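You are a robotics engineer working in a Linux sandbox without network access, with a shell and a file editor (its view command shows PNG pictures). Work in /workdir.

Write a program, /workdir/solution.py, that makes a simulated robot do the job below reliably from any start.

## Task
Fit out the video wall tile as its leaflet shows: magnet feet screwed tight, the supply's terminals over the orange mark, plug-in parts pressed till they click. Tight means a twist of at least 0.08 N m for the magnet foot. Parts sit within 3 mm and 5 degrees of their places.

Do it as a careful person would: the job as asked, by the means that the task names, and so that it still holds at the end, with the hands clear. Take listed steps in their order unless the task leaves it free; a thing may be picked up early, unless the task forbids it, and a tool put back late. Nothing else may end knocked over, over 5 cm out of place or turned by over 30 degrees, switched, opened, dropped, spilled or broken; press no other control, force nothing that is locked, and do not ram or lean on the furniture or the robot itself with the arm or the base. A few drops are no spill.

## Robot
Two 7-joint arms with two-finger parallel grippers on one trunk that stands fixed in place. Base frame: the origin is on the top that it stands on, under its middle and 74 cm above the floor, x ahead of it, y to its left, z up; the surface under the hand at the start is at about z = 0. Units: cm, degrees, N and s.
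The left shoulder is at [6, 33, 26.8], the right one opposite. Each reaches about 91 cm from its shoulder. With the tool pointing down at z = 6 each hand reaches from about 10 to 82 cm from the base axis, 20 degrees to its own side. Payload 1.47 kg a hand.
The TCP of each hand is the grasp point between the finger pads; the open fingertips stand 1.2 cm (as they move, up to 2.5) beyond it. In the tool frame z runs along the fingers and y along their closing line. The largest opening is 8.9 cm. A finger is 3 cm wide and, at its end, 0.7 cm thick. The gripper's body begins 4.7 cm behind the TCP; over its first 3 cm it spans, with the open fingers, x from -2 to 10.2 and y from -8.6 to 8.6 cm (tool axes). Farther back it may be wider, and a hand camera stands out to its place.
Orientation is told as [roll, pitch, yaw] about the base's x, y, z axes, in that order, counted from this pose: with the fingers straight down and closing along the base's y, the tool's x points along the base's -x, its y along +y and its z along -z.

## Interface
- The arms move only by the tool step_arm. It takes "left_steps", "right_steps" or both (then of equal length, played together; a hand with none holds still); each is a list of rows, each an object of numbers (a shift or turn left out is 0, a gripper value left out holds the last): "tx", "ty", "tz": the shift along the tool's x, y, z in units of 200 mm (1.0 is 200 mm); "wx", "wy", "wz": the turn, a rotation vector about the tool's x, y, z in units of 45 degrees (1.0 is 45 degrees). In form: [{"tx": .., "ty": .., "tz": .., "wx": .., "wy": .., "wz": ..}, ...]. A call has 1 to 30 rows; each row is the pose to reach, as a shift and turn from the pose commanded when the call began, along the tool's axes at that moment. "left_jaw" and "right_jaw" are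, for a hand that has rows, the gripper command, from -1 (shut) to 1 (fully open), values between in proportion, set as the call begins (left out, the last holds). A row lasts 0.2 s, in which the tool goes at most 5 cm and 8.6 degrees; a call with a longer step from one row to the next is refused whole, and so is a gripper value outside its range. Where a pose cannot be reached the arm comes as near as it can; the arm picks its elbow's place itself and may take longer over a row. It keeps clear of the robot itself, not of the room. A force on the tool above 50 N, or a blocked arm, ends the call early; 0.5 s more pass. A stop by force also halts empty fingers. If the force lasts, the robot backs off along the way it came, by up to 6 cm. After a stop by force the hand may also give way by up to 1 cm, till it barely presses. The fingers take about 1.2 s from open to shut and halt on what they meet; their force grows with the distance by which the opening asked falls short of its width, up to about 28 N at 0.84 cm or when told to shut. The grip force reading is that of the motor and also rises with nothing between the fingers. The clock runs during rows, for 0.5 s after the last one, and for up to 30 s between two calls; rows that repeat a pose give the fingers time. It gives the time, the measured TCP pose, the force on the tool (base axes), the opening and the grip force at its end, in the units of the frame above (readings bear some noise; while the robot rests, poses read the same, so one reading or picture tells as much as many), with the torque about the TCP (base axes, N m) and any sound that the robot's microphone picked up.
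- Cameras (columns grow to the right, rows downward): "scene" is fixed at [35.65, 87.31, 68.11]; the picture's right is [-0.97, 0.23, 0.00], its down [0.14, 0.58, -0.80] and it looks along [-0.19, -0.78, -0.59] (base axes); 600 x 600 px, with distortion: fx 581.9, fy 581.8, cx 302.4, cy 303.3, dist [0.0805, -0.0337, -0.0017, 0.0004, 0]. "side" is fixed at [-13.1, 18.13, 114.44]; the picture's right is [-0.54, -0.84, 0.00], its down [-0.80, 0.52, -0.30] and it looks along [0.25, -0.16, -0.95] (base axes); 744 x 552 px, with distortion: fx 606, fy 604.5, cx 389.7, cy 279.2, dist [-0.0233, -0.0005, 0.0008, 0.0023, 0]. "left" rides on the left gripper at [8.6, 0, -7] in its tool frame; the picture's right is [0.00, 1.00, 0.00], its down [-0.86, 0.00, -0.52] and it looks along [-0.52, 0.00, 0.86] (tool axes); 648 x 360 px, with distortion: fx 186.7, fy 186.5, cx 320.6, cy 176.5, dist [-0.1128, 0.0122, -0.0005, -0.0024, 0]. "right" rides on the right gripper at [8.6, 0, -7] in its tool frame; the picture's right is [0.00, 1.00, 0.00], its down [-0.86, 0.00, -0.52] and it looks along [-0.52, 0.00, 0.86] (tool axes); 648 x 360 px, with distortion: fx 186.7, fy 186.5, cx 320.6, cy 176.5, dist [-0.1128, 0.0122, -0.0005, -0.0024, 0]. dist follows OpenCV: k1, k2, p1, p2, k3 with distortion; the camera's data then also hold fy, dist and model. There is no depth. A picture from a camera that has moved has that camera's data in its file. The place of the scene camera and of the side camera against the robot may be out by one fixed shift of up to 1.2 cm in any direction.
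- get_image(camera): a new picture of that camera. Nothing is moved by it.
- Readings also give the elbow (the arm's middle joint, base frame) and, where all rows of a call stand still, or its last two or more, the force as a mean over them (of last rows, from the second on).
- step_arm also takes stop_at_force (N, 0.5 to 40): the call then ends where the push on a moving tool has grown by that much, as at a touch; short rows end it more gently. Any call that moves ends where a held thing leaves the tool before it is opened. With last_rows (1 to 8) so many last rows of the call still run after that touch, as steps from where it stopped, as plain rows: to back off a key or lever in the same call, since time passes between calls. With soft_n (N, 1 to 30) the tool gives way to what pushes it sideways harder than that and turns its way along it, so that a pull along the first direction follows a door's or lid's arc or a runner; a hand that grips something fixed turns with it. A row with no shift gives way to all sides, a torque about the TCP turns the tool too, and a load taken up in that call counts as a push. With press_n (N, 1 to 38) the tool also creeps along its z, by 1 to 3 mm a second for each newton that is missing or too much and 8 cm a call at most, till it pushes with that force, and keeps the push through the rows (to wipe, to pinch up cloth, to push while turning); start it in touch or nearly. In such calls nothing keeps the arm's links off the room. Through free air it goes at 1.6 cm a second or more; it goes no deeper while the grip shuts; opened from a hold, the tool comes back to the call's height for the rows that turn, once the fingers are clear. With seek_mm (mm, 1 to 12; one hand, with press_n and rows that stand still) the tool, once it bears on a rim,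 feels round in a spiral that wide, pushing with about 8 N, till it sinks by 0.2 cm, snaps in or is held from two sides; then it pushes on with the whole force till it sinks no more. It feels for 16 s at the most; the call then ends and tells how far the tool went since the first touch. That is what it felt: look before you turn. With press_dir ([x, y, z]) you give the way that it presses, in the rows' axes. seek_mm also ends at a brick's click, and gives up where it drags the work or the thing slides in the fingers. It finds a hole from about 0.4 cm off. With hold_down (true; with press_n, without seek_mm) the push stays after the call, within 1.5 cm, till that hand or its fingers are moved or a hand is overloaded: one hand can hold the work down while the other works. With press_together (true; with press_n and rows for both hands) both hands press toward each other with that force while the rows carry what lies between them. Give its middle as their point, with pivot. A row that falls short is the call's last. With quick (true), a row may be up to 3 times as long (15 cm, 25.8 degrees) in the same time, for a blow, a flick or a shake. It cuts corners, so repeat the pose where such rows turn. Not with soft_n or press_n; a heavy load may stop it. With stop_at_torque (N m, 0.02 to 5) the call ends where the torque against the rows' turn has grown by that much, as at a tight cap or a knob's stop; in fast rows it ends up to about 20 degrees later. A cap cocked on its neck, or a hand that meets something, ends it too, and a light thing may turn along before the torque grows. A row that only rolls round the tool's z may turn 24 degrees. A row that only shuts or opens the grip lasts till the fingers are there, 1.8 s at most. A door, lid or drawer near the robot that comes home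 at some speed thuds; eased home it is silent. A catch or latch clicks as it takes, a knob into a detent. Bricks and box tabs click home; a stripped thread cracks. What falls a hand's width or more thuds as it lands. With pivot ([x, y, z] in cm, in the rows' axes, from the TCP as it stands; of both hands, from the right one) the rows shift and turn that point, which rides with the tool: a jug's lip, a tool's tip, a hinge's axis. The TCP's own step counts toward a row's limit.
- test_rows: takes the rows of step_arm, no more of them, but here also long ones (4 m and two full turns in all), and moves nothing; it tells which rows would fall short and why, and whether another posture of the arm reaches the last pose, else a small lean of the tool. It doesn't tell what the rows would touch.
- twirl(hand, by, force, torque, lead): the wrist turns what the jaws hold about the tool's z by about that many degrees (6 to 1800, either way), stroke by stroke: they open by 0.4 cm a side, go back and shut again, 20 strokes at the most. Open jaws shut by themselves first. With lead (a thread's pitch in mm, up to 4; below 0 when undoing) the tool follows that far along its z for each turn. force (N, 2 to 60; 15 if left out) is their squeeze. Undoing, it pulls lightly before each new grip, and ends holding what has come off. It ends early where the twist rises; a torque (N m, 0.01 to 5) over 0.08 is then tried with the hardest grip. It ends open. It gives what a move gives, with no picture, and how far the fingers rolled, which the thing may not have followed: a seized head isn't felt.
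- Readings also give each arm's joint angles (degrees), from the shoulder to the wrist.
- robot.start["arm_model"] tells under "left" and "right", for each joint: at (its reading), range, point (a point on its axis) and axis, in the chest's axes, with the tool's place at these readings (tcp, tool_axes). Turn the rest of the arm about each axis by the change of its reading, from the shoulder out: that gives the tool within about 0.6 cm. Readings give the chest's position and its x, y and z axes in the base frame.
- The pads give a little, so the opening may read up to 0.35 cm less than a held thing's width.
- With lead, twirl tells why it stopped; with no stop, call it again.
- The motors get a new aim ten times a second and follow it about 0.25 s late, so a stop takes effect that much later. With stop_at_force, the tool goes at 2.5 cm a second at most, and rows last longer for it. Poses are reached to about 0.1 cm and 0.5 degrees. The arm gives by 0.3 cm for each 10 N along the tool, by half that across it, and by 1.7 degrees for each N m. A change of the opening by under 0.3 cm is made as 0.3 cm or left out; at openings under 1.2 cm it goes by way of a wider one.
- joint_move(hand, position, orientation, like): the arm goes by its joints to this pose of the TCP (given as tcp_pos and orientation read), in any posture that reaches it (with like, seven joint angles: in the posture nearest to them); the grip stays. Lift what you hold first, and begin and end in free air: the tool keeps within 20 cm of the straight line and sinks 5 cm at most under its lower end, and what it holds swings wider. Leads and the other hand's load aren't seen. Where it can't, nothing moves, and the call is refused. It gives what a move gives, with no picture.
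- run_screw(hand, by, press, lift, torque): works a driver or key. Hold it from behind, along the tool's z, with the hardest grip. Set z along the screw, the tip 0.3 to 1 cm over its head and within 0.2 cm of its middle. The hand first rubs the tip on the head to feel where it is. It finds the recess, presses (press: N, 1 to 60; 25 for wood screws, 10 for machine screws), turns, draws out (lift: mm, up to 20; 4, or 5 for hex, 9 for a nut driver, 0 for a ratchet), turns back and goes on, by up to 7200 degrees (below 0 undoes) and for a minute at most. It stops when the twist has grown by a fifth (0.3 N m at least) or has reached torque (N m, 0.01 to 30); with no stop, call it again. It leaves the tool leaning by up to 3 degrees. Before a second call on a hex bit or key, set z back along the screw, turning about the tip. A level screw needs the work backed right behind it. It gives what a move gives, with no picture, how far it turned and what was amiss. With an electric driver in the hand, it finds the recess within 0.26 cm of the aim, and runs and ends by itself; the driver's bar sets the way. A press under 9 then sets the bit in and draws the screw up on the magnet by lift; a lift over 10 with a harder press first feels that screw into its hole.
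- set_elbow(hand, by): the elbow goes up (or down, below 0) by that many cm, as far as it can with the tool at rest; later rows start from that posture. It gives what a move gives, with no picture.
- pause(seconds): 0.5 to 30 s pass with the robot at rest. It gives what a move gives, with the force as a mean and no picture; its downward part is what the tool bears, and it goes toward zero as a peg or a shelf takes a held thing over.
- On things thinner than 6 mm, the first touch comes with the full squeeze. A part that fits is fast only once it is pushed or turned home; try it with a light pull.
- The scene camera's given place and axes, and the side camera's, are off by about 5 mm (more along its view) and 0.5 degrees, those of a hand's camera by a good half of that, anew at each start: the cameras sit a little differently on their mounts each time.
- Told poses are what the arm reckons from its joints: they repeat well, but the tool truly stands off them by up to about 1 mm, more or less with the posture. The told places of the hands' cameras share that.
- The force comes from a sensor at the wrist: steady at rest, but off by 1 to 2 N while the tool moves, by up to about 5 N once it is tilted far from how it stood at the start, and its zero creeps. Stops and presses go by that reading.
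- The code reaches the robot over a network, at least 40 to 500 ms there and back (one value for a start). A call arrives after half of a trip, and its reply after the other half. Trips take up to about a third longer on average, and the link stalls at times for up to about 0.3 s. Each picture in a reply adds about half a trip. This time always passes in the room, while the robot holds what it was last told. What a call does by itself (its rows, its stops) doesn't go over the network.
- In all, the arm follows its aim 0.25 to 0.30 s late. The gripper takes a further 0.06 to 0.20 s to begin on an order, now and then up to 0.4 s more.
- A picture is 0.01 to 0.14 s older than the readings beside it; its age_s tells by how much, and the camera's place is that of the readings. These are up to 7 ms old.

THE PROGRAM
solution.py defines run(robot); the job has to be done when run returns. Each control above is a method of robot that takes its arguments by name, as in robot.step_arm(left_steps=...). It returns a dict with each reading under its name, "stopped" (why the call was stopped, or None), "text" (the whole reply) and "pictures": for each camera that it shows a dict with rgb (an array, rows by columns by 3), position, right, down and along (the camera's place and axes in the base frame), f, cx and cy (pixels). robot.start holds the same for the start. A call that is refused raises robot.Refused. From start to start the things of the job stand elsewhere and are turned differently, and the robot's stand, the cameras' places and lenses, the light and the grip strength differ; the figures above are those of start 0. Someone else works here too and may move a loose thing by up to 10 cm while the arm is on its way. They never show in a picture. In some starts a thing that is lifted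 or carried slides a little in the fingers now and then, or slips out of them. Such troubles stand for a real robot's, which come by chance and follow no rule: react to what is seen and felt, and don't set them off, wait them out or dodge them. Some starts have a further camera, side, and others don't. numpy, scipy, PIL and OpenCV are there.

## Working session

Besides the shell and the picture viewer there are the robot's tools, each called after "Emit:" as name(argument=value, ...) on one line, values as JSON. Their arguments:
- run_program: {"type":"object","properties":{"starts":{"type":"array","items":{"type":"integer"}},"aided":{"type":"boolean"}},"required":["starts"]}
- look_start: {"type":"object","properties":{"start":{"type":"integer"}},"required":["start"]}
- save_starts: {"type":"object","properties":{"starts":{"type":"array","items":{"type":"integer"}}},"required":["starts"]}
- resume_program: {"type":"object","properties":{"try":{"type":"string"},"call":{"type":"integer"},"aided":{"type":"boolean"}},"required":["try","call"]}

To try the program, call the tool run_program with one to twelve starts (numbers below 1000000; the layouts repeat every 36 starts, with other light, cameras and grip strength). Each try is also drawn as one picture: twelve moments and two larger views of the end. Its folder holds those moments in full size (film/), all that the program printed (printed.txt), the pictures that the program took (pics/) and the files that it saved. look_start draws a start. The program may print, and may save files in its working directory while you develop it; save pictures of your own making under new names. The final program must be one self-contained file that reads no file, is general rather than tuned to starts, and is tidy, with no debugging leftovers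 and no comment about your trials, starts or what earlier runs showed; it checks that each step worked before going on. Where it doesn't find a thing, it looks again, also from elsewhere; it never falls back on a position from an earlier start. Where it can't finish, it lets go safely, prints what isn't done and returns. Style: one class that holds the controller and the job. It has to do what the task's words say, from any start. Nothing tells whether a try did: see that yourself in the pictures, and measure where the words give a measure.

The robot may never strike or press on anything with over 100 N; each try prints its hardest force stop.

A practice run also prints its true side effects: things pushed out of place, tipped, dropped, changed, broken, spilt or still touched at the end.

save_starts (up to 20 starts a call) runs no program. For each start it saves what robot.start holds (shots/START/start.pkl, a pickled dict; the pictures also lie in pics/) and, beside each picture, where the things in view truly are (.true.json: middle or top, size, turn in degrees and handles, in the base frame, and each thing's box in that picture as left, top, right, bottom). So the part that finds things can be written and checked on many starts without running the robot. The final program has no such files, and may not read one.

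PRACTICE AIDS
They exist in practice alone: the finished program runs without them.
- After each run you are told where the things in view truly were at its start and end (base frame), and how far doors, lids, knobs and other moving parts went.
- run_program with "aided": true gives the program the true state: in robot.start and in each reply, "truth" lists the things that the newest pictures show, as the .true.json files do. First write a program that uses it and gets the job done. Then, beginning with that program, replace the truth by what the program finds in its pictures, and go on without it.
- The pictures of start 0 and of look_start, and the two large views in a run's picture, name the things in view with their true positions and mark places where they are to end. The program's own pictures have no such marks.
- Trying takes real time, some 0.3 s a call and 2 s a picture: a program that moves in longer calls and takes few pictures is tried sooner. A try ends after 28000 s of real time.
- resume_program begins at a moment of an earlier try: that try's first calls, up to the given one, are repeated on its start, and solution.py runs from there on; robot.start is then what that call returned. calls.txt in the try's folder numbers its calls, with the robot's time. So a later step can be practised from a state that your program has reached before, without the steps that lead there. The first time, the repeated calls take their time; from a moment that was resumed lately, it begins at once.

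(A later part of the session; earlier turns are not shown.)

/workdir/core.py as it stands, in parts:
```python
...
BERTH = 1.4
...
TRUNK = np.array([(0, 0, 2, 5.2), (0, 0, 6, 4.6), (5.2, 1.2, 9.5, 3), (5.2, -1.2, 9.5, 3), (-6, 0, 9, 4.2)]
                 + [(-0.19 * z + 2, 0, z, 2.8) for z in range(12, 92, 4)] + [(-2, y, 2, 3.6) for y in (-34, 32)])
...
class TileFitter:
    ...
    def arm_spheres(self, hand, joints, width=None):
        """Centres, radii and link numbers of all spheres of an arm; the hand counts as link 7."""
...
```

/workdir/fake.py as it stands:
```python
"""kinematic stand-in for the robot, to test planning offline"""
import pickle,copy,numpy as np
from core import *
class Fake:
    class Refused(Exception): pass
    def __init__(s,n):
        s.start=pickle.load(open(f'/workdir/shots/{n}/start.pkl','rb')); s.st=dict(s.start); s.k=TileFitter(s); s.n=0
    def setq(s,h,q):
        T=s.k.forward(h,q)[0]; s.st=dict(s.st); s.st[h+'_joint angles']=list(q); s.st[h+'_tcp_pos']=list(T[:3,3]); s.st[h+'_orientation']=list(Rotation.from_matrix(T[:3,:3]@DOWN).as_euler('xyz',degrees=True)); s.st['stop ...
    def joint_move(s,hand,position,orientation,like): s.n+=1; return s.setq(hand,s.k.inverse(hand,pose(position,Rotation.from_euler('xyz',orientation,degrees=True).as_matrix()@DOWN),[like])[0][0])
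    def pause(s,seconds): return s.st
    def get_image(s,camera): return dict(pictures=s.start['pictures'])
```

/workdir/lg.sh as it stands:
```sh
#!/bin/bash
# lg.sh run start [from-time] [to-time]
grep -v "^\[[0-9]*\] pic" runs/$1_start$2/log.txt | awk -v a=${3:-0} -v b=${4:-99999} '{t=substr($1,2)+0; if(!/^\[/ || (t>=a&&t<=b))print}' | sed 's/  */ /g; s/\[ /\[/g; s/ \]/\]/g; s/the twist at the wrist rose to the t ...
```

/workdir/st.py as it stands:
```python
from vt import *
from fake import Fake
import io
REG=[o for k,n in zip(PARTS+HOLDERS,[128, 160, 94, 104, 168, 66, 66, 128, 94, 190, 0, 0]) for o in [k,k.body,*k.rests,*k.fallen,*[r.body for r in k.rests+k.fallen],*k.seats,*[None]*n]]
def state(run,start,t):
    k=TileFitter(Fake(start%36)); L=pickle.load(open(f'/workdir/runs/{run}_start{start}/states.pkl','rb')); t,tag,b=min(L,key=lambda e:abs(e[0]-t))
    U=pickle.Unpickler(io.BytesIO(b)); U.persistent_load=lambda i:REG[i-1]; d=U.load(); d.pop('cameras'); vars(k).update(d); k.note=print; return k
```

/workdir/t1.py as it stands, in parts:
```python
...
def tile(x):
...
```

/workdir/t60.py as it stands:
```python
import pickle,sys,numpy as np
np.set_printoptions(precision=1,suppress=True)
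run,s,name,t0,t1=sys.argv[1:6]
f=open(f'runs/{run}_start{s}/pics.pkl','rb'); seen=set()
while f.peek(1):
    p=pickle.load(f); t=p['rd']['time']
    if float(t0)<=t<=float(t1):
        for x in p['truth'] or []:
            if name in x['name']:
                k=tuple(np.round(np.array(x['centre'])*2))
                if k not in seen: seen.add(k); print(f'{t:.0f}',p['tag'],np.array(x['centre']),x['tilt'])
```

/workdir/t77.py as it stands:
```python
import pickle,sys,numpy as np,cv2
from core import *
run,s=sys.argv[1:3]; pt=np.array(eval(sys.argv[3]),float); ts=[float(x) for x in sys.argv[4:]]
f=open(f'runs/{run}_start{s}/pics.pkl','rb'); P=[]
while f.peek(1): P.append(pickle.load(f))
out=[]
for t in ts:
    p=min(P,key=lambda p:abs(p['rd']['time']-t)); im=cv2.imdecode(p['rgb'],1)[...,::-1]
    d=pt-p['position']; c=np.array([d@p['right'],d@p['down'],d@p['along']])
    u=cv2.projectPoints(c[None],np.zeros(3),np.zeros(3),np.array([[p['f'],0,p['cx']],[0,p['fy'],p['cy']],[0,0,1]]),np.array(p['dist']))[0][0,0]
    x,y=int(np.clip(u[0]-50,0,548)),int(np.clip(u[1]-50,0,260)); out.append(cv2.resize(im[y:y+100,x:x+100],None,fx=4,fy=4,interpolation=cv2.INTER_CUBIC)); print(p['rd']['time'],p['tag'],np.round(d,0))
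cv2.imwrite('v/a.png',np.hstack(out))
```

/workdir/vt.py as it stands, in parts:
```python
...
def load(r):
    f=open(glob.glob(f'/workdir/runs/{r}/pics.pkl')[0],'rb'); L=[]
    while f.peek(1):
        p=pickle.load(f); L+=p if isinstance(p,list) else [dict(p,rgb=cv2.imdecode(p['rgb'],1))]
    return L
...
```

```bash
cd /workdir; ./lg.sh 074 177 1285 1440 | cut -c1-260; echo; ./lg.sh 074 175 1262 1280 | cut -c1-260; echo;  ./lg.sh 074 171 535 553 | cut -c1-260; echo; ./lg.sh 074 178 1280 1310 | cut -c1-200; echo; ./lg.sh 074 179 1440 2000 | grep -v "sidestep\|--" | cut -c1-200
```

```text
[1288] top left 0.06
[1289] hub cover fitted
[1289] -- power supply
[1302] measured 0 [20.54 -32.97 1.41] [1.61 1.61 1.4] 0.0
[1307] refused left [20.68 -34.17 9.5] [65.8 33.4 2.7 95.1 30.1 51.9 -10.7] 35.4
[1308] refused left [20.68 -34.17 9.5] [71.73 43.2 1.35 77.4 15.05 59.6 -8.04] 17.7
[1308] no travel left True [77.66 53. 0. 59.7 -0. 67.3 -5.38]
[1308] power supply: there is no free way for the arm
[1311] sidestep left 3.26 3.74
[1313] -- power supply
[1322] measured 0 [20.55 -32.96 1.45] [1.6 1.41 1.31] 0.0
[1326] refused left [20.91 -35.93 9.54] [65.7 33.5 2.9 94.9 30.1 52. -10.8] 47.0
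[1327] refused left [20.91 -35.93 9.54] [71.75 46.54 1.45 71.4 15.05 62.26 -8.05] 23.5
[1329] refused left [20.91 -35.93 9.54] [74.77 53.06 0.73 59.65 7.52 67.39 -6.68] 11.75
[1329] no travel left True [77.79 59.57 0. 47.9 -0. 72.52 -5.3]
[1329] power supply: there is no free way for the arm
[1332] sidestep left 1.93 3.27
[1334] -- power supply
[1342] measured 0 [20.54 -32.95 1.45] [1.61 1.41 1.31] 0.0
[1362] take right move 4.4 5.9 [0.03 0.11] 0.85 0.86 5.16
[1390] -- power supply
[1398] measured 0 [40.07 -21.98 1.45] [1.62 1.61 1.4] 0.0
[1410] take left fit 4.4 5.9 [0.1 0.01] 0.86 0.9 0.0
[1416] width 0.0
[1418] stuck [-0.04 -0.05 0.02] 0.32 [-0.2 -0.1 0.6] 5.85 None
[1420] power supply: the fingers did not get hold of it
[1420] -- power supply
[1430] measured 3 [39.35 -21.63 2.22] [0.42 0.41 0.3] 90.0
[1430] power supply: it is not where it was thought to be
[1430] -- power supply

[1264] hub board fitted
[1264] -- receiving card
[1272] measured 0 [21.1 -36.54 0.77] [1.69 1.4 0.89] 0.0
[1274] refused left [21.1 -36.54 9.31] [66.6 40.6 2.7 84.3 28.3 54.7 -8.] 85.36
[1276] refused left [21.1 -36.54 9.31] [72.17 51.77 1.35 63.26 14.15 64.77 34.68] 42.68
[1277] refused left [21.1 -36.54 9.31] [74.96 57.35 0.68 52.74 7.07 69.81 56.02] 21.34
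[1278] refused left [21.1 -36.54 9.31] [76.35 60.15 0.34 47.47 3.53 72.33 66.69] 10.67
[1278] no travel left True [77.75 62.94 0. 42.21 -0.01 74.85 77.36]
[1278] receiving card: there is no free way for the arm
[1278] sidestep left 1.81 3.7

[535] take right fit 1.96 3.46 [0.05 0.] 0.74 0.81 0.0
[545] tipped 60.1 None
[548] road 5 None None [5. 5. 5. 5. 5.]
[548] road 2 None None [6. 9.]
[552] > joint_move r tcp [20.82 15.63 2.77] F [-0.5 -2.7 3.] mean None M [-0.04 -0.07 -0.02] w 2.0 | stopped (right hand): passed its limit at 50 N (the readings are from
[552] no travel right True [65.1 10.7 -0. 122.15 0. 47.14 -114.9]
[552] foot: there is no free way for the arm

[1289] refused right [46.95 -44.74 19.23] [21.3 -25.8 -37. 149.5 122.4 -27.1 25.4] 52.34
[1301] TRUE right [-0.12 -0.01 0.43] tilt 0 0.32
[1301] in hand [-0.12 -0.15] 2.89 0.51 0.5
[1306] rim 0.61
[1306] power supply: it does not meet its socket

[1444] LOST in joint_move [array([22.99, -62.43, 38.75]), array([29.65, 16.7 , 8.21])] None None
[1444] side lock: it slipped out of the fingers
[1450] traced [23.4 21.7 1. 1.68]
[1450] side lock: it had to be searched for
[1460] measured 2 [22.77 21.67 1.04] [1.61 1.4 1.38] 180.0
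[1476] take right give 5.3 6.8 [0.05 3.39] 0.87 0.63 0.0
[1514] refused right [29.16 0.31 15.19] [154. 65.6 -54.6 167. 46.4 -48. -2.1] 36.39
[1533] TRUE right [0.01 0.06 -0.01] tilt 90 90.03
[1535] TRUE right [0.01 0.07 0.] tilt 90 90.03
[1535] meet [0.11 0.88] [0. 0.11 -0.02] 5.67 [29.57 -0.25 14.85]
[1542] > step_arm r tcp [25.58 -2.56 14.89] F [-0.3 0. -0.4] mean None M [0.04 -0.04 -0.03] w 6.4 | {'right hand out of reach, approached as far as the arm can': "row 4 (
[1558] TRUE left [-0.05 0.04 0.] tilt 1 0.5
[1558] in hand [0.03 0.03] 1.68 0.81 0.88
[1564] rim 0.0
[1569] probe [0. 0.] [-0.04 0.07] 0.6 0.6
[1575] push [-4.1 2.6 21.8] snap 0.14 [-0.03 -0.01] 8
[1576] at [-0.04 0. -0.01]
[1579] side lock fitted
[1589] measured 0 [40.97 11.25 1.23] [1.54 1.29 1.27] 0.0
[1589] shove right drag [16. 0. 0.] -10.91 [0. 0. -1.]
[1626] shoved [0. -0.01 0.42]
[1627] side lock: the fingers had no room to take it
[1636] measured 0 [44.8 21.75 1.47] [0.7 0.69 0.68] 0.0
[1636] side lock: it is not where it was thought to be
[1647] measured 0 [40.75 11.19 1.24] [1.58 1.25 1.24] 0.0
[1647] shove left drag [16. 0. 0.] -10.78 [0. 0. -1.]
[1686] shoved [0. -0.11 0.43]
[1687] side lock: the fingers had no room to take it
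[1696] measured 0 [40.9 11.18 1.25] [1.57 1.27 1.25] 0.0
[1696] shove right drag [6. 10.39 0.] -10.0 [0. 0. -1.]
[1730] shoved [-0.02 0.04 0.4]
[1731] side lock: the fingers had no room to take it
[1740] measured 1 [47.07 21.64 0.8] [1.07 1.06 1.05] 90.0
[1746] measured 1 [47.21 20.75 0.8] [1.06 0.93 0.87] 90.0
[1754] take right give 5.3 6.8 [0.15 0.07] 0.65 0.33 0.0
[1758] stuck [0.04 0.05 -0.87] 0.15 [-1.4 0.6 0.5] 6.8 stopped in row 13 (right hand): the force on the tool changed by as much as was asked; the commanded pose now lies 
[1759] side lock: the fingers did not get hold of it
[1790] no travel right False [-61. -25.3 0.7 115. 0.3 90.4 -0.4]
[1860] traced [32.7 -24.6 5.6 0.66] [31.2 -26.5 3.2 0.5]
[1860] side lock: it had to be searched for
[1868] measured 1 [47.36 20.69 0.8] [0.9 0.85 0.84] 90.0
[1872] measured 1 [47.36 20.76 0.8] [0.98 0.91 0.84] 90.0
[1872] side lock: it is not where it was thought to be
[1884] measured 1 [32.36 -24.66 5.24] [0.59 0.51 0.51] 90.0
[1884] side lock: it is not where it was thought to be
[1896] measured 0 [31.92 -26.46 4.43] [0.31 0.23 0.17] TILTED 20.09
[1896] side lock: it is not where it was thought to be
[1908] measured 0 [40.99 11.26 1.2] [1.64 1.64 1.3] 0.0
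[1908] shove left drag [16. 0. 0.] -9.44 [-0.37 0. -0.93]
[1928] shoved [0.05 -0.01 0.43]
[1930] side lock: the fingers had no room to take it
[1938] measured 0 [40.78 11.24 1.3] [1.55 1.28 1.24] 0.0
[1948] take left move 1.6 3.1 [0.46 0.09] 0.91 0.94 5.36
[1986] measured 0 [10.35 -12.51 1.04] [1.62 1.43 1.33] 0.0
[1992] take left fit 1.6 3.1 [0.23 0.72] 0.89 0.83 0.0
```

```bash
cd /workdir; cat > t87.py <<'E'
from st import *
k=state('074',177,1289)
for q in ([77.66,53,0,59.7,0,67.3,-5.38],[77.79,59.57,0,47.9,0,72.52,-5.3],[77.75,62.94,0,42.21,0,74.85,77.36],[71.73,43.2,1.35,77.4,15.05,59.6,-8.04],[74.77,53.06,0.73,59.65,7.52,67.39,-6.68],[76.35,60.15,0.34,47.47,3.53,72.33,66.69]):
    for home in k.homes['right']:
        c,r,l=k.arm_spheres('left',q,5); f,fr,fl=k.arm_spheres('right',home,5)
        g=np.linalg.norm(c[0][:,None]-f[0],axis=-1)-r[:,None]-fr-BERTH*(fl<=2); i,j=np.unravel_index(g.argmin(),g.shape)
        gt=np.linalg.norm(c[0][:,None]-TRUNK[:,:3],axis=-1)-r[:,None]-TRUNK[:,3]; gt[l<2]=99; a,b=np.unravel_index(gt.argmin(),gt.shape)
        print(round(g.min(),1),l[i],c[0][i],fl[j],f[0][j],'trunk',round(gt.min(),1),l[a],c[0][a],TRUNK[b],end=' | ')
    print()
print(k.homes['right'])
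E
python3 t87.py; grep -n "joint_move" runs/074_start175/calls.txt | awk '$2>1262 && $2<1282'; awk '/^\[1264\]/,/^\[1279\]/' runs/074_start175/log.txt | cut -c1-200 | head -5; python3 t60.py 074 179 "side lock" 1580 1700; python3 t77.py 074 179 "(40.8,11.2,1.6)" 1583 1589 1641 1647
```

```text
-4.2 5 [ 17.57 -27.    34.2 ] 2 [ 12.81 -26.82  30.87] trunk 11.2 3 [11.65  7.09 40.28] [-4.84  0.   36.    2.8 ] | -0.7 7 [ 14.02 -34.97  14.64] 0 [  7.47 -32.99  12.8 ] trunk 11.2 3 [11.65  7.09 40.28] [-4.84  0.   36.    2.8 ] | 
-3.7 5 [ 17.81 -28.76  34.25] 2 [ 12.81 -26.82  30.87] trunk 10.4 3 [11.88  5.74 37.16] [-4.84  0.   36.    2.8 ] | 0.2 7 [ 14.24 -36.73  14.69] 0 [  7.47 -32.99  12.8 ] trunk 10.4 3 [11.88  5.74 37.16] [-4.84  0.   36.    2.8 ] | 
-3.4 5 [ 17.99 -29.38  34.  ] 2 [ 12.81 -26.82  30.87] trunk 10.0 3 [12.02  5.2  35.5 ] [-4.08  0.   32.    2.8 ] | 1.0 6 [ 19.23 -32.76  34.04] 2 [  9.72 -36.83  37.63] trunk 10.0 3 [12.02  5.2  35.5 ] [-4.08  0.   32.    2.8 ] | 
-1.1 7 [ 20.3 -30.5  27.3] 2 [ 13.77 -28.49  26.8 ] trunk 14.8 3 [13.34 10.32 44.6 ] [-5.6  0.  40.   2.8] | 1.2 7 [ 15.68 -32.07  16.3 ] 0 [  5.97 -32.99  14.8 ] trunk 14.8 3 [13.34 10.32 44.6 ] [-5.6  0.  40.   2.8] | 
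-1.8 5 [ 20.24 -26.52  34.36] 2 [ 12.81 -26.82  30.87] trunk 12.4 3 [12.89  7.38 40.25] [-4.84  0.   36.    2.8 ] | 0.5 7 [ 14.99 -35.29  15.61] 0 [  7.47 -32.99  12.8 ] trunk 12.4 3 [12.89  7.38 40.25] [-4.84  0.   36.    2.8 ] | 
-2.6 5 [ 19.24 -28.59  33.97] 2 [ 12.81 -26.82  30.87] trunk 11.0 3 [12.56  5.79 36.87] [-4.08  0.   32.    2.8 ] | 2.5 6 [ 20.62 -31.92  33.97] 2 [  9.72 -36.83  37.63] trunk 11.0 3 [12.56  5.79 36.87] [-4.08  0.   32.    2.8 ] | 
[[ -60.    -25.33    0.    115.      0.     90.34   -0.01]
 [-157.    -10.19    0.    101.59    0.     88.6    -0.  ]]
422:422 1265.4 s joint_move
426:426 1270.5 s joint_move
430:430 1276.0 s joint_move
431:431 1277.3 s joint_move
432:432 1278.4 s joint_move
[1264] hub board fitted
[1264] -- receiving card
[1268] pic 55 examine l
[1272] pic 56 examine l
[1272] measured 0 [ 21.1  -36.54   0.77] [1.69 1.4  0.89]  0.0
1584 examine [40.8 11.2  1.6] 0
1584 examine [36.4 -8.9  3.7] 0
1584.5 examine [ -1.  -1. -20.]
1589.4 examine [  4.   6. -16.]
1642.8 examine [  1.  -1. -20.]
1647.2 examine [  9.  -6. -14.]
```

View /workdir/v/a.png

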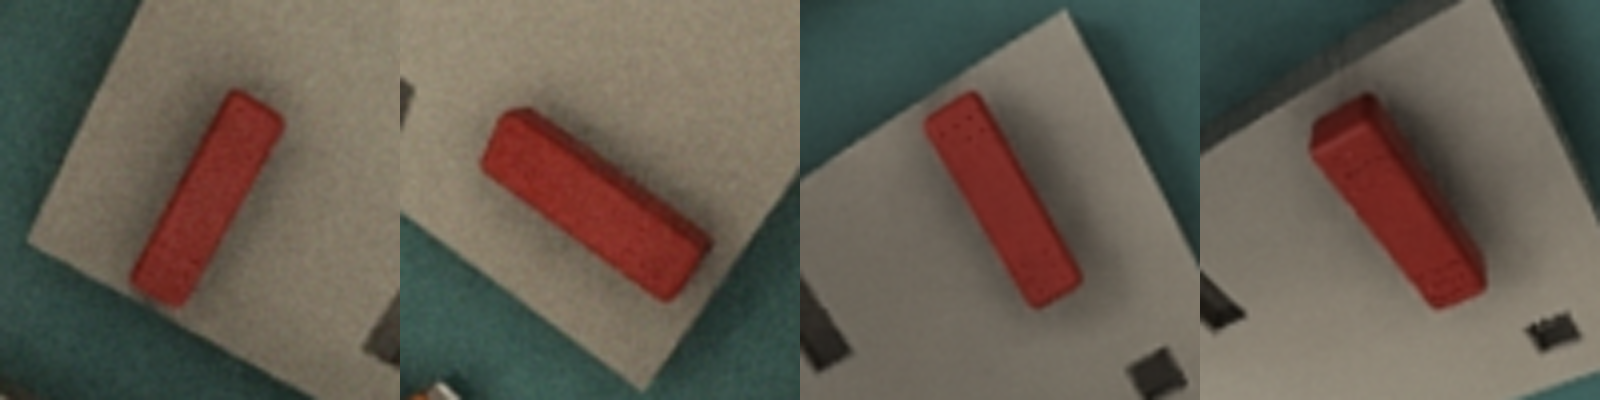

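```bash
cd /workdir; awk '/^\[52[0-9]\]/,/^\[575\]/' runs/074_start171/log.txt | cut -c1-420; awk '$2>534 && $2<556' runs/074_start171/calls.txt; cat > t88.py <<'E'
from st import *
k=state('074',171,548); print(k.held['right'] and k.held['right'].in_hand, k.tile[:3,3])
L=pickle.load(open('runs/074_start171/states.pkl','rb')); print([(round(t),g) for t,g,_ in L][:12])
for p in load('074_start171'):
    if 520<p['rd']['time']<570: print(p['rd']['time'],p['tag'],p['rd']['right_joint angles'],p['rd']['right_tcp_pos'],p['rd']['left_joint angles'])
E
python3 t88.py
```

```text
[524] pic 20 examine r
[528] pic 21 examine r
[528] measured 0 [23.25 18.55  1.15] [1.67 1.67 0.89]  0.0
[535] pic 22 take r
[535] take right fit 1.96 3.46 [0.05 0.  ] 0.74 0.81 0.0
[545] tipped 60.1 None
[548] road 5 None None [5. 5. 5. 5. 5.]
[548] road 2 None None [6. 9.]
[552]   > joint_move r tcp [20.82 15.63  2.77] F [-0.5 -2.7  3. ] mean None M [-0.04 -0.07 -0.02] w 2.0 | stopped (right hand): passed its limit at 50 N (the readings are from after the stop) 
[552] no travel right True [  65.1    10.7    -0.    122.15    0.     47.14 -114.9 ]
[552] magnet foot: there is no free way for the arm
[554] road 8 [20. 60. 60. 60. 60. 60. 60. 60. 40.  0.] [6. 7. 7. 7. 7. 7. 7. 7. 6. 9.] [5. 5. 5. 5. 5. 5. 5. 5.]
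[554] refused right [20.27 13.5   9.06] [115.1  34.1 -29.  156.2  16.6 -53.1  26.3] 72.29
[573] pic 23 sight r
[573] TRUE right [-0.06 -0.04 -0.02] tilt 1 0.42
[573] in hand [-0.04 -0.01] 7.88 0.57 0.55
[579] rim 0.07
[584] probe [0. 0.] [-0.07 -0.03] 0.25 0.25
[735] turned 2132.0 the twist at the wrist rose to the torque asked for 
[735] at [-0.01 -0.09  0.18]
[737] magnet foot fitted
[737] -- magnet foot
[746] pic 24 examine r
[751] pic 25 examine r
[751] measured 0 [ 6.77 23.05  1.15] [1.64 1.64 0.87]  0.0
[777] pic 26 take l
[777] take left move 1.96 3.46 [0.14 0.  ] 0.4 0.46 4.74
[777] magnet foot: it is no longer where it was
[777] -- magnet foot
[790] pic 27 examine r
[796] pic 28 examine r
[796] measured 0 [ 6.78 23.05  1.15] [1.58 1.57 0.91]  0.0
[815] pic 29 take l
[815] take left move 1.96 3.46 [0.18 0.  ] 0.41 0.52 5.03
[822] tipped 0.37 None
[827] road 7 [60. 60. 60. 60. 60. 60. 60.  0.] [5. 5. 6. 7. 7. 7. 7. 7.] [3. 3. 4. 5. 5. 5. 5.]
[840] pic 30 sight l
[840] TRUE left [-0.09 -0.08  0.11] tilt 1 0.12
[840] in hand [-0.03 -0.01] 1.12 0.41 0.52
[846] rim 0.02
[851] probe [0. 0.] [-0.36 -0.04] 0.24 0.24
[851] at [0.   0.   0.46]
[863] top left 0.56
[1044] turned 2152.0 the twist at the wrist rose to the torque asked for 
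[1044] at [0.01 0.01 0.21]
[1047] magnet foot fitted
[1047] -- hub board
[1052] pic 31 examine r
[1057] pic 32 examine r
[1057] measured 0 [ 34.94 -22.25   0.82] [1.53 1.52 0.78]  0.0
[1072] pic 33 take l
[1072] take left fit 4.6 6.1 [0.19 0.25] 0.72 0.64 0.0
[1091] pic 34 sight l
[1091] TRUE left [-0.04 -0.08 -0.06] tilt 1 0.2
[1091] in hand [ 0.   -0.05] -0.6 0.47 0.48
[1097] rim -0.13
[1102] probe [0. 0.] [ 0.04 -0.05] 0.31 0.31
[1111] push [-2.4  1.4 32.9] snap 0.06 [ 0.   -0.02] 11
[1112] at [-0.04  0.09 -0.06]
[1116] hub board fitted
[1116] -- receiving card
[1124] pic 35 examine r
[1128] pic 36 examine r
[1128] measured 0 [ 54.78 -38.94   0.77] [1.77 1.76 0.97]  0.0
[1136] pic 37 take r
[1136] take right fit 3.0 4.5 [0.08 0.17] 0.74 0.9 0.0
[1156] pic 38 sight r
[1156] TRUE right [-0.09 -0.07  0.02] tilt 0 0.1
[1156] in hand [-0.05 -0.01] -0.26 0.64 0.62
[1163] rim 0.04
[1171] probe [0. 0.] [0.06 0.03] -0.1 0.04
[1181] push [-3.3 -4.4 37.3]  0.33 [-0.03 -0.05] 11
[1182] at [-0.03 -0.2   0.19]
[1194] top right 0.31
[1203] push [-1.1 -1.  28.1] snap 0.35 [-0.04 -0.06] 10
[1205] receiving card fitted
[1205] -- hub cover
[1211] pic 39 examine r
[1215] pic 40 examine r
[1215] measured 0 [ 38.41 -38.33   1.5 ] [1.83 1.62 1.61]  0.0
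[1223] pic 41 take r
[1223] take right fit 5.8 7.3 [0.08 0.09] 0.91 0.91 0.41
[1245] pic 42 sight r
[1245] TRUE right [ 0.05 -0.09 -0.05] tilt 0 0.32
[1245] in hand [0.01 0.01] 0.34 0.81 0.84
[1251] rim -0.02
[1258] probe [0. 0.] [-0.03 -0.07] 1.01 1.01
[1265] push [-1.4 -1.1 23.3]  0.05 [0.03 0.06] 9
[1266] at [-0.08 -0.05 -0.13]
[1281] top right 0.06
[1282] hub cover fitted
[1282] -- power supply
[1300] pic 43 examine l
[1305] pic 44 examine l
[1305] measured 0 [ 11.15 -17.36   1.45] [1.57 1.54 1.28]  0.0
[1314] pic 45 take l
[1314] take left fit 4.4 5.9 [0.08 0.16] 0.76 0.79 1.04
[1333] pic 46 sight l
[1333] TRUE left [-0.03  0.01 -0.02] tilt 0 0.1
[1333] in hand [-0.08 -0.  ] 0.15 0.76 0.77
[1338] rim -0.06
[1345] probe [0. 0.] [0.02 0.05] 1.01 1.01
[1352] push [-1.5  1.5 23.3]  0.09 [ 0.01 -0.03] 8
[1353] at [-0.03  0.05 -0.06]
[1367] top left 0.11
[1368] power supply fitted
[1368] -- power inlet
[1374] pic 47 examine l
[1378] pic 48 examine l
[1378] measured 0 [ 46.45 -24.96   1.4 ] [1.78 1.78]  0.0
[1397] pic 49 take r
[1397] take right fit 2.6 4.1 [0.09 0.  ] 0.87 1.0 0.08
[1420] pic 50 sight r
[1420] TRUE right [-0.06  0.05  0.03] tilt 0 0.2
[1420] in hand [-0.02 -0.01] 3.1 0.63 0.75
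[1426] rim 0.04
[1436] probe [0. 0.] [-0.13  0.05] 0.28 0.72
[1441] push [-1.5 -4.6 29.3] snap 0.12 [-0.03 -0.05] 6
[1442] at [-0.03 -0.06 -0.03]
[1445] power inlet fitted
[1445] -- power outlet
[1450] pic 51 examine r
[1454] pic 52 examine r
[1454] measured 0 [ 21.39 -23.37   1.41] [1.87 1.87]  0.0
[1468] pic 53 take l
[1468] take left fit 2.6 4.1 [0.08 0.  ] 0.84 0.95 0.0
[1487] pic 54 sight l
[1487] TRUE left [ 0.05  0.01 -0.04] tilt 0 0.3
[1487] in hand [-0.03 -0.01] 1.08 0.65 0.67
[1492] rim 0.01
[1498] probe [0. 0.] [-0.05  0.02] 0.69 0.69
[1506] push [-1.3  2.4 31.2] snap 0.02 [-0.03  0.04] 10
[1507] at [-0.04  0.06 -0.13]
[1511] power outlet fitted
[1511] -- side lock
[1516] pic 55 examine l
[1520] pic 56 examine l
[1520] measured 1 [16.74 13.92  0.8 ] [1.65 1.35 1.32]  90.0
[1543] pic 57 take r
[1543] take right give 5.3 6.8 [0.09 0.34] 0.91 0.63 0.0
[1576] pic 58 hand_over l
[1576] TRUE right [-0.12 -0.04  0.08] tilt 45 44.9
[1578] pic 59 hand_over l
[1578] TRUE right [-0.12 -0.03  0.08] tilt 45 44.9
[1578] meet [0.38 1.4 ] [-0.29 -0.21 -0.1 ] 3.38 [ 37.71 -16.79  10.49]
[1597] pic 60 sight l
[1597] TRUE left [ 0.24 -0.06 -0.13] tilt 1 0.0
[1597] in hand [ 0.12 -0.04] 0.7 0.82 0.84
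[1604] rim -0.2
[1614] probe [0. 0.] [ 0.02 -0.14] 0.13 0.71
[1619] push [-4.   3.2 28.2] snap 0.12 [-0.04  0.03] 5
[1620] at [-0.04  0.04 -0.03]
[1623] side lock fitted
[1623] -- side lock
[1628] pic 61 examine l
[1636] pic 62 examine l
[1636] measured 1 [16.92 34.69  0.8 ] [1.55 1.33 1.24]  90.0
[1659] side lock: the arm cannot come down there
[1659] sidestep right 2.4 3.2
[1662] -- side lock
[1676] pic 63 examine r
[1681] pic 64 examine r
[1681] measured 1 [16.99 34.69  0.8 ] [1.61 1.39 1.35]  90.0
[1710] side lock: the arm cannot come down there
[1710] sidestep left 1.7 3.99
[1713] -- side lock
[1733] pic 65 examine r
[1737] pic 66 examine r
[1737] measured 1 [16.99 34.66  0.8 ] [1.59 1.5  1.37]  90.0
[1754] pic 67 take r
[1754] take right move 2.08 3.58 [0.05 0.42] 0.89 0.95 8.9
[1775] -- side lock
[1780] pic 68 examine r
[1785] pic 69 examine r
[1785] measured 1 [13.72 15.73  0.8 ] [1.63 1.41 1.36]  90.0
[1790] pic 70 take r
[1790] take right give 5.3 6.8 [0.13 0.  ] 0.91 0.61 0.0
[1821] pic 71 hand_over l
[1821] TRUE right [-0.11 -0.1  -0.  ] tilt 30 30.1
[1823] pic 72 hand_over l
[1823] TRUE right [-0.12 -0.09 -0.01] tilt 30 30.1
[1823] meet [0.18 0.02] [-0.07 -0.1  -0.13] 3.64 [45.23 23.08 13.21]
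[1848] pic 73 sight l
[1848] TRUE left [ 0.09 -0.06  0.04] tilt 1 0.14
[1848] in hand [ 0.04 -0.04] -1.86 0.66 0.8
[1853] rim 0.04
[1864] probe [0. 0.] [-0.07 -0.  ] 0.22 0.69
[1867] push [-2.6  3.7 21.8] snap 0.15 [-0.03  0.04] 4
[1868] at [-0.03  0.04  0.  ]
[1871] side lock fitted
[1871] -- locating pin
[1877] pic 74 examine l
[1881] pic 75 examine l
[1881] measured 1 [25.62 36.67  0.62] [1.86 1.85 1.8 ]  90.0
[1890] pic 76 take l
[1890] take left move 2.9 4.4 [0.06 0.17] 0.82 0.63 8.45
[1903] refused left [44.79 17.13 15.85] [ 74.8 -27.  -52.  151.1 110.2 -20.8 110.3] 28.08
[1922] -- locating pin
[1926] pic 77 examine l
[1930] pic 78 examine l
[1930] measured 1 [15.9  -8.03  0.6 ] [1.94 1.91 1.48]  90.0
[1937] pic 79 take l
[1937] take left give 0.54 2.04 [0.06 0.65] 0.93 0.92 0.55
[1959] pic 80 hand_over r
[1959] TRUE left [-0.06 -0.09 -0.01] tilt 45 44.9
[1961] pic 81 hand_over r
[1961] TRUE left [-0.06 -0.09 -0.01] tilt 45 44.9
[1961] meet [0.13 1.95] [-0.07 -0.05 -0.1 ] 3.26 [ 29.25 -21.93   9.71]
[1984] pic 82 sight r
[1984] TRUE right [-0.1   0.01 -0.1 ] tilt 2 0.42
[1984] in hand [-0.12  0.01] -1.39 0.61 0.68
[1989] rim -0.01
[2000] probe [0. 0.] [0.03 0.1 ] 0.04 0.26
[2003] push [-0.1  0.3 13. ] snap 0.13 [-0.02  0.02] 4
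[2004] at [-0.02  0.01 -0.02]
[2007] locating pin fitted
[2007] -- locating pin
[2015] pic 83 examine r
[2020] pic 84 examine r
[2020] measured 1 [16.46  0.58  0.62] [1.91 1.88 1.52]  90.0
[2034] pic 85 take l
[2034] take left give 0.54 2.04 [0.08 1.41] 0.84 0.47 0.42
[2058] pic 86 hand_over r
[2058] TRUE left [-0.04  0.03 -0.02] tilt 45 45.0
[2060] pic 87 hand_over r
[2060] TRUE left [-0.04  0.02 -0.03] tilt 45 45.0
[2060] meet [0.14 2.19] [-0.1  -0.06 -0.06] 3.61 [ 28.1  -14.9   12.79]
[2083] pic 88 sight r
[2083] TRUE right [-0.03 -0.05 -0.03] tilt 1 0.32
[2083] in hand [-0.11  0.  ] 0.33 0.58 0.58
[2088] rim 0.08
[2098] probe [0. 0.] [-0.05 -0.07] 0.02 0.35
[2101] push [-0.7 -1.2 11.7] snap 0.18 [-0.02  0.02] 3
[2102] at [-0.02  0.01  0.03]
[2105] locating pin fitted
[2105] -- carrying handle
[2110] pic 89 examine r
[2114] pic 90 examine r
[2114] measured 0 [35.72 23.85  2.08] [1.47 1.21 1.21]  0.0
[2121] pic 91 take r
[2121] take right fit 1.4 2.9 [0.03 0.08] 0.92 0.97 0.0
[2131]   LOST in step_arm [array([35.73, 23.97,  6.62]), array([22.94, 62.42, 38.8 ])] None None
[2131] carrying handle: it slipped out of the fingers
[2133] -- carrying handle
[2138] pic 92 see_again r
[2143] pic 93 see_again r
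[2148] pic 94 see_again r
[2162] pic 95 see_again l
[2169] pic 96 see_again l
[2178] pic 97 see_again r
[2190] pic 98 see_again l
[2199] pic 99 see_again r
[2205] pic 100 see_again r
[2210] pic 101 see_again r
[2210] traced [27.9  -2.7   6.9   0.71] [35.8   0.6   6.1   0.66]
[2210] carrying handle: it had to be searched for
[2210] -- carrying handle
[2214] pic 102 examine r
[2219] pic 103 examine r
[2219] measured 0 [27.76 -2.15  6.62] [0.41 0.38 0.38] TILTED 51.83
[2219] carrying handle: it is not where it was thought to be
[2219] -- carrying handle
[2231] pic 104 examine r
[2236] pic 105 examine r
[2236] measured 1 [34.58 -0.5   7.07] [0.33 0.32 0.32] TILTED 114.91
[2236] carrying handle: it is not where it was thought to be
[2236] -- carrying handle
[2250] pic 106 examine r
[2255] pic 107 examine r
[2255] measured 0 [35.7  23.86  2.08] [1.46 1.23 1.22]  0.0
[2263] pic 108 take r
[2263] take right fit 1.4 2.9 [0.06 0.13] 0.91 1.0 0.0
[2281] pic 109 sight r
[2281] TRUE right [-0.01 -0.02 -0.02] tilt 1 0.14
[2281] in hand [ 0.05 -0.04] 2.07 0.53 0.62
[2287] rim 0.04
[2298] probe [0. 0.] [ 0.03 -0.09] 0.13 0.71
[2300] push [-3.1 -1.6 17.5] snap 0.15 [-0.01 -0.03] 3
[2301] at [-0.02 -0.03 -0.  ]
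[2304] carrying handle fitted
[2309] the tile is fitted out
145 535.0 s pause
146 535.1 s get_image
147 536.1 s step_arm
148 539.3 s step_arm
149 540.8 s step_arm
150 542.2 s step_arm
151 544.7 s step_arm
152 546.8 s step_arm
153 548.4 s step_arm
154 551.7 s joint_move
155 554.4 s step_arm
[[ 0.5   0.87  0.   -0.01]
 [ 0.87 -0.5   0.    0.  ]
 [ 0.    0.   -1.    3.63]
 [ 0.    0.    0.    1.  ]] [36.56  0.95  0.  ]
[(61, 'advance'), (131, 'install'), (303, 'advance'), (342, 'install'), (514, 'advance'), (548, 'install'), (737, 'advance'), (777, 'advance'), (827, 'install'), (1047, 'advance'), (1083, 'install'), (1116, 'advance')]
523.9 examine [79.5, 17.2, 1.5, 114.2, -11.3, 47.8, 88.5] [16.74, 18.57, 11.99] [-154.5, -10.6, -2.2, 102.1, -0.3, 88.3, 0.3]
528.2 examine [60.4, 30.3, 1.9, 94.5, 24.8, 70.9, 50.5] [23.18, 18.53, 12.18] [-154.5, -10.6, -2.2, 102.1, -0.3, 88.3, 0.3]
535.0 take [71.4, 22.9, 0.0, 109.6, 0.4, 47.4, 11.3] [23.29, 18.57, 9.67] [-154.5, -10.6, -2.2, 102.0, -0.3, 88.3, 0.3]
```

```bash
cd /workdir && ls && wc -l src/* && ls runs | tail -5
```

```text
base.py
build.py
caps.py
cn.py
core.py
crop.py
dev.py
dl.sh
e1.py
e2.py
e3.py
e4.py
e5.py
e6.py
e7.py
ed.py
exp_common.py
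fake.py
job.py
job2.py
job3.py
job4.py
job5.py
job6.py
kin.py
lay.py
lg.sh
ll.sh
mon.sh
mon.txt
mont.py
ov.py
p1.py
p2.py
p3.py
pics
plotlay.py
rect.py
reh.txt
runs
sb.sh
shots
show.py
solution.py
solution_safe1.py
src
src_bak1
src_bak10
src_bak2
src_bak3
src_bak4
src_bak5
src_bak6
src_bak7
src_bak8
src_bak9
st.py
start0
t1.py
t10.py
t11.py
t12.py
t13.py
t14.py
t15.py
t16.py
t17.py
t18.py
t19.py
t2.py
t20.py
t21.py
t22.py
t3.py
t30.py
t31.py
t32.py
t33.py
t34.py
t4.py
t40.py
t41.py
t42.py
t43.py
t44.py
t45.py
t46.py
t47.py
t48.py
t49.py
t5.py
t50.py
t51.py
t52.py
t53.py
t54.py
t55.py
t56.py
t57.py
t58.py
t59.py
t6.py
t60.py
t61.py
t62.py
t63.py
t64.py
t65.py
t66.py
t7.py
t70.py
t71.py
t72.py
t73.py
t74.py
t75.py
t76.py
t77.py
t8.py
t80.py
t81.py
t82.py
t83.py
t84.py
t85.py
t86.py
t87.py
t88.py
t9.py
tab.py
tilefit.py
tr.py
v
variant.txt
vt.py
world.py
   160 src/a_head.py
   314 src/b_vision.py
   200 src/c_things.py
    27 src/e_class.py
   371 src/f_motion.py
   105 src/g_look.py
   196 src/h_find.py
   184 src/i_plan.py
   177 src/j_hand.py
   224 src/k_fit.py
   161 src/l_job.py
  2119 total
074_start178
074_start179
074_start201
075_start169
076_start178
```

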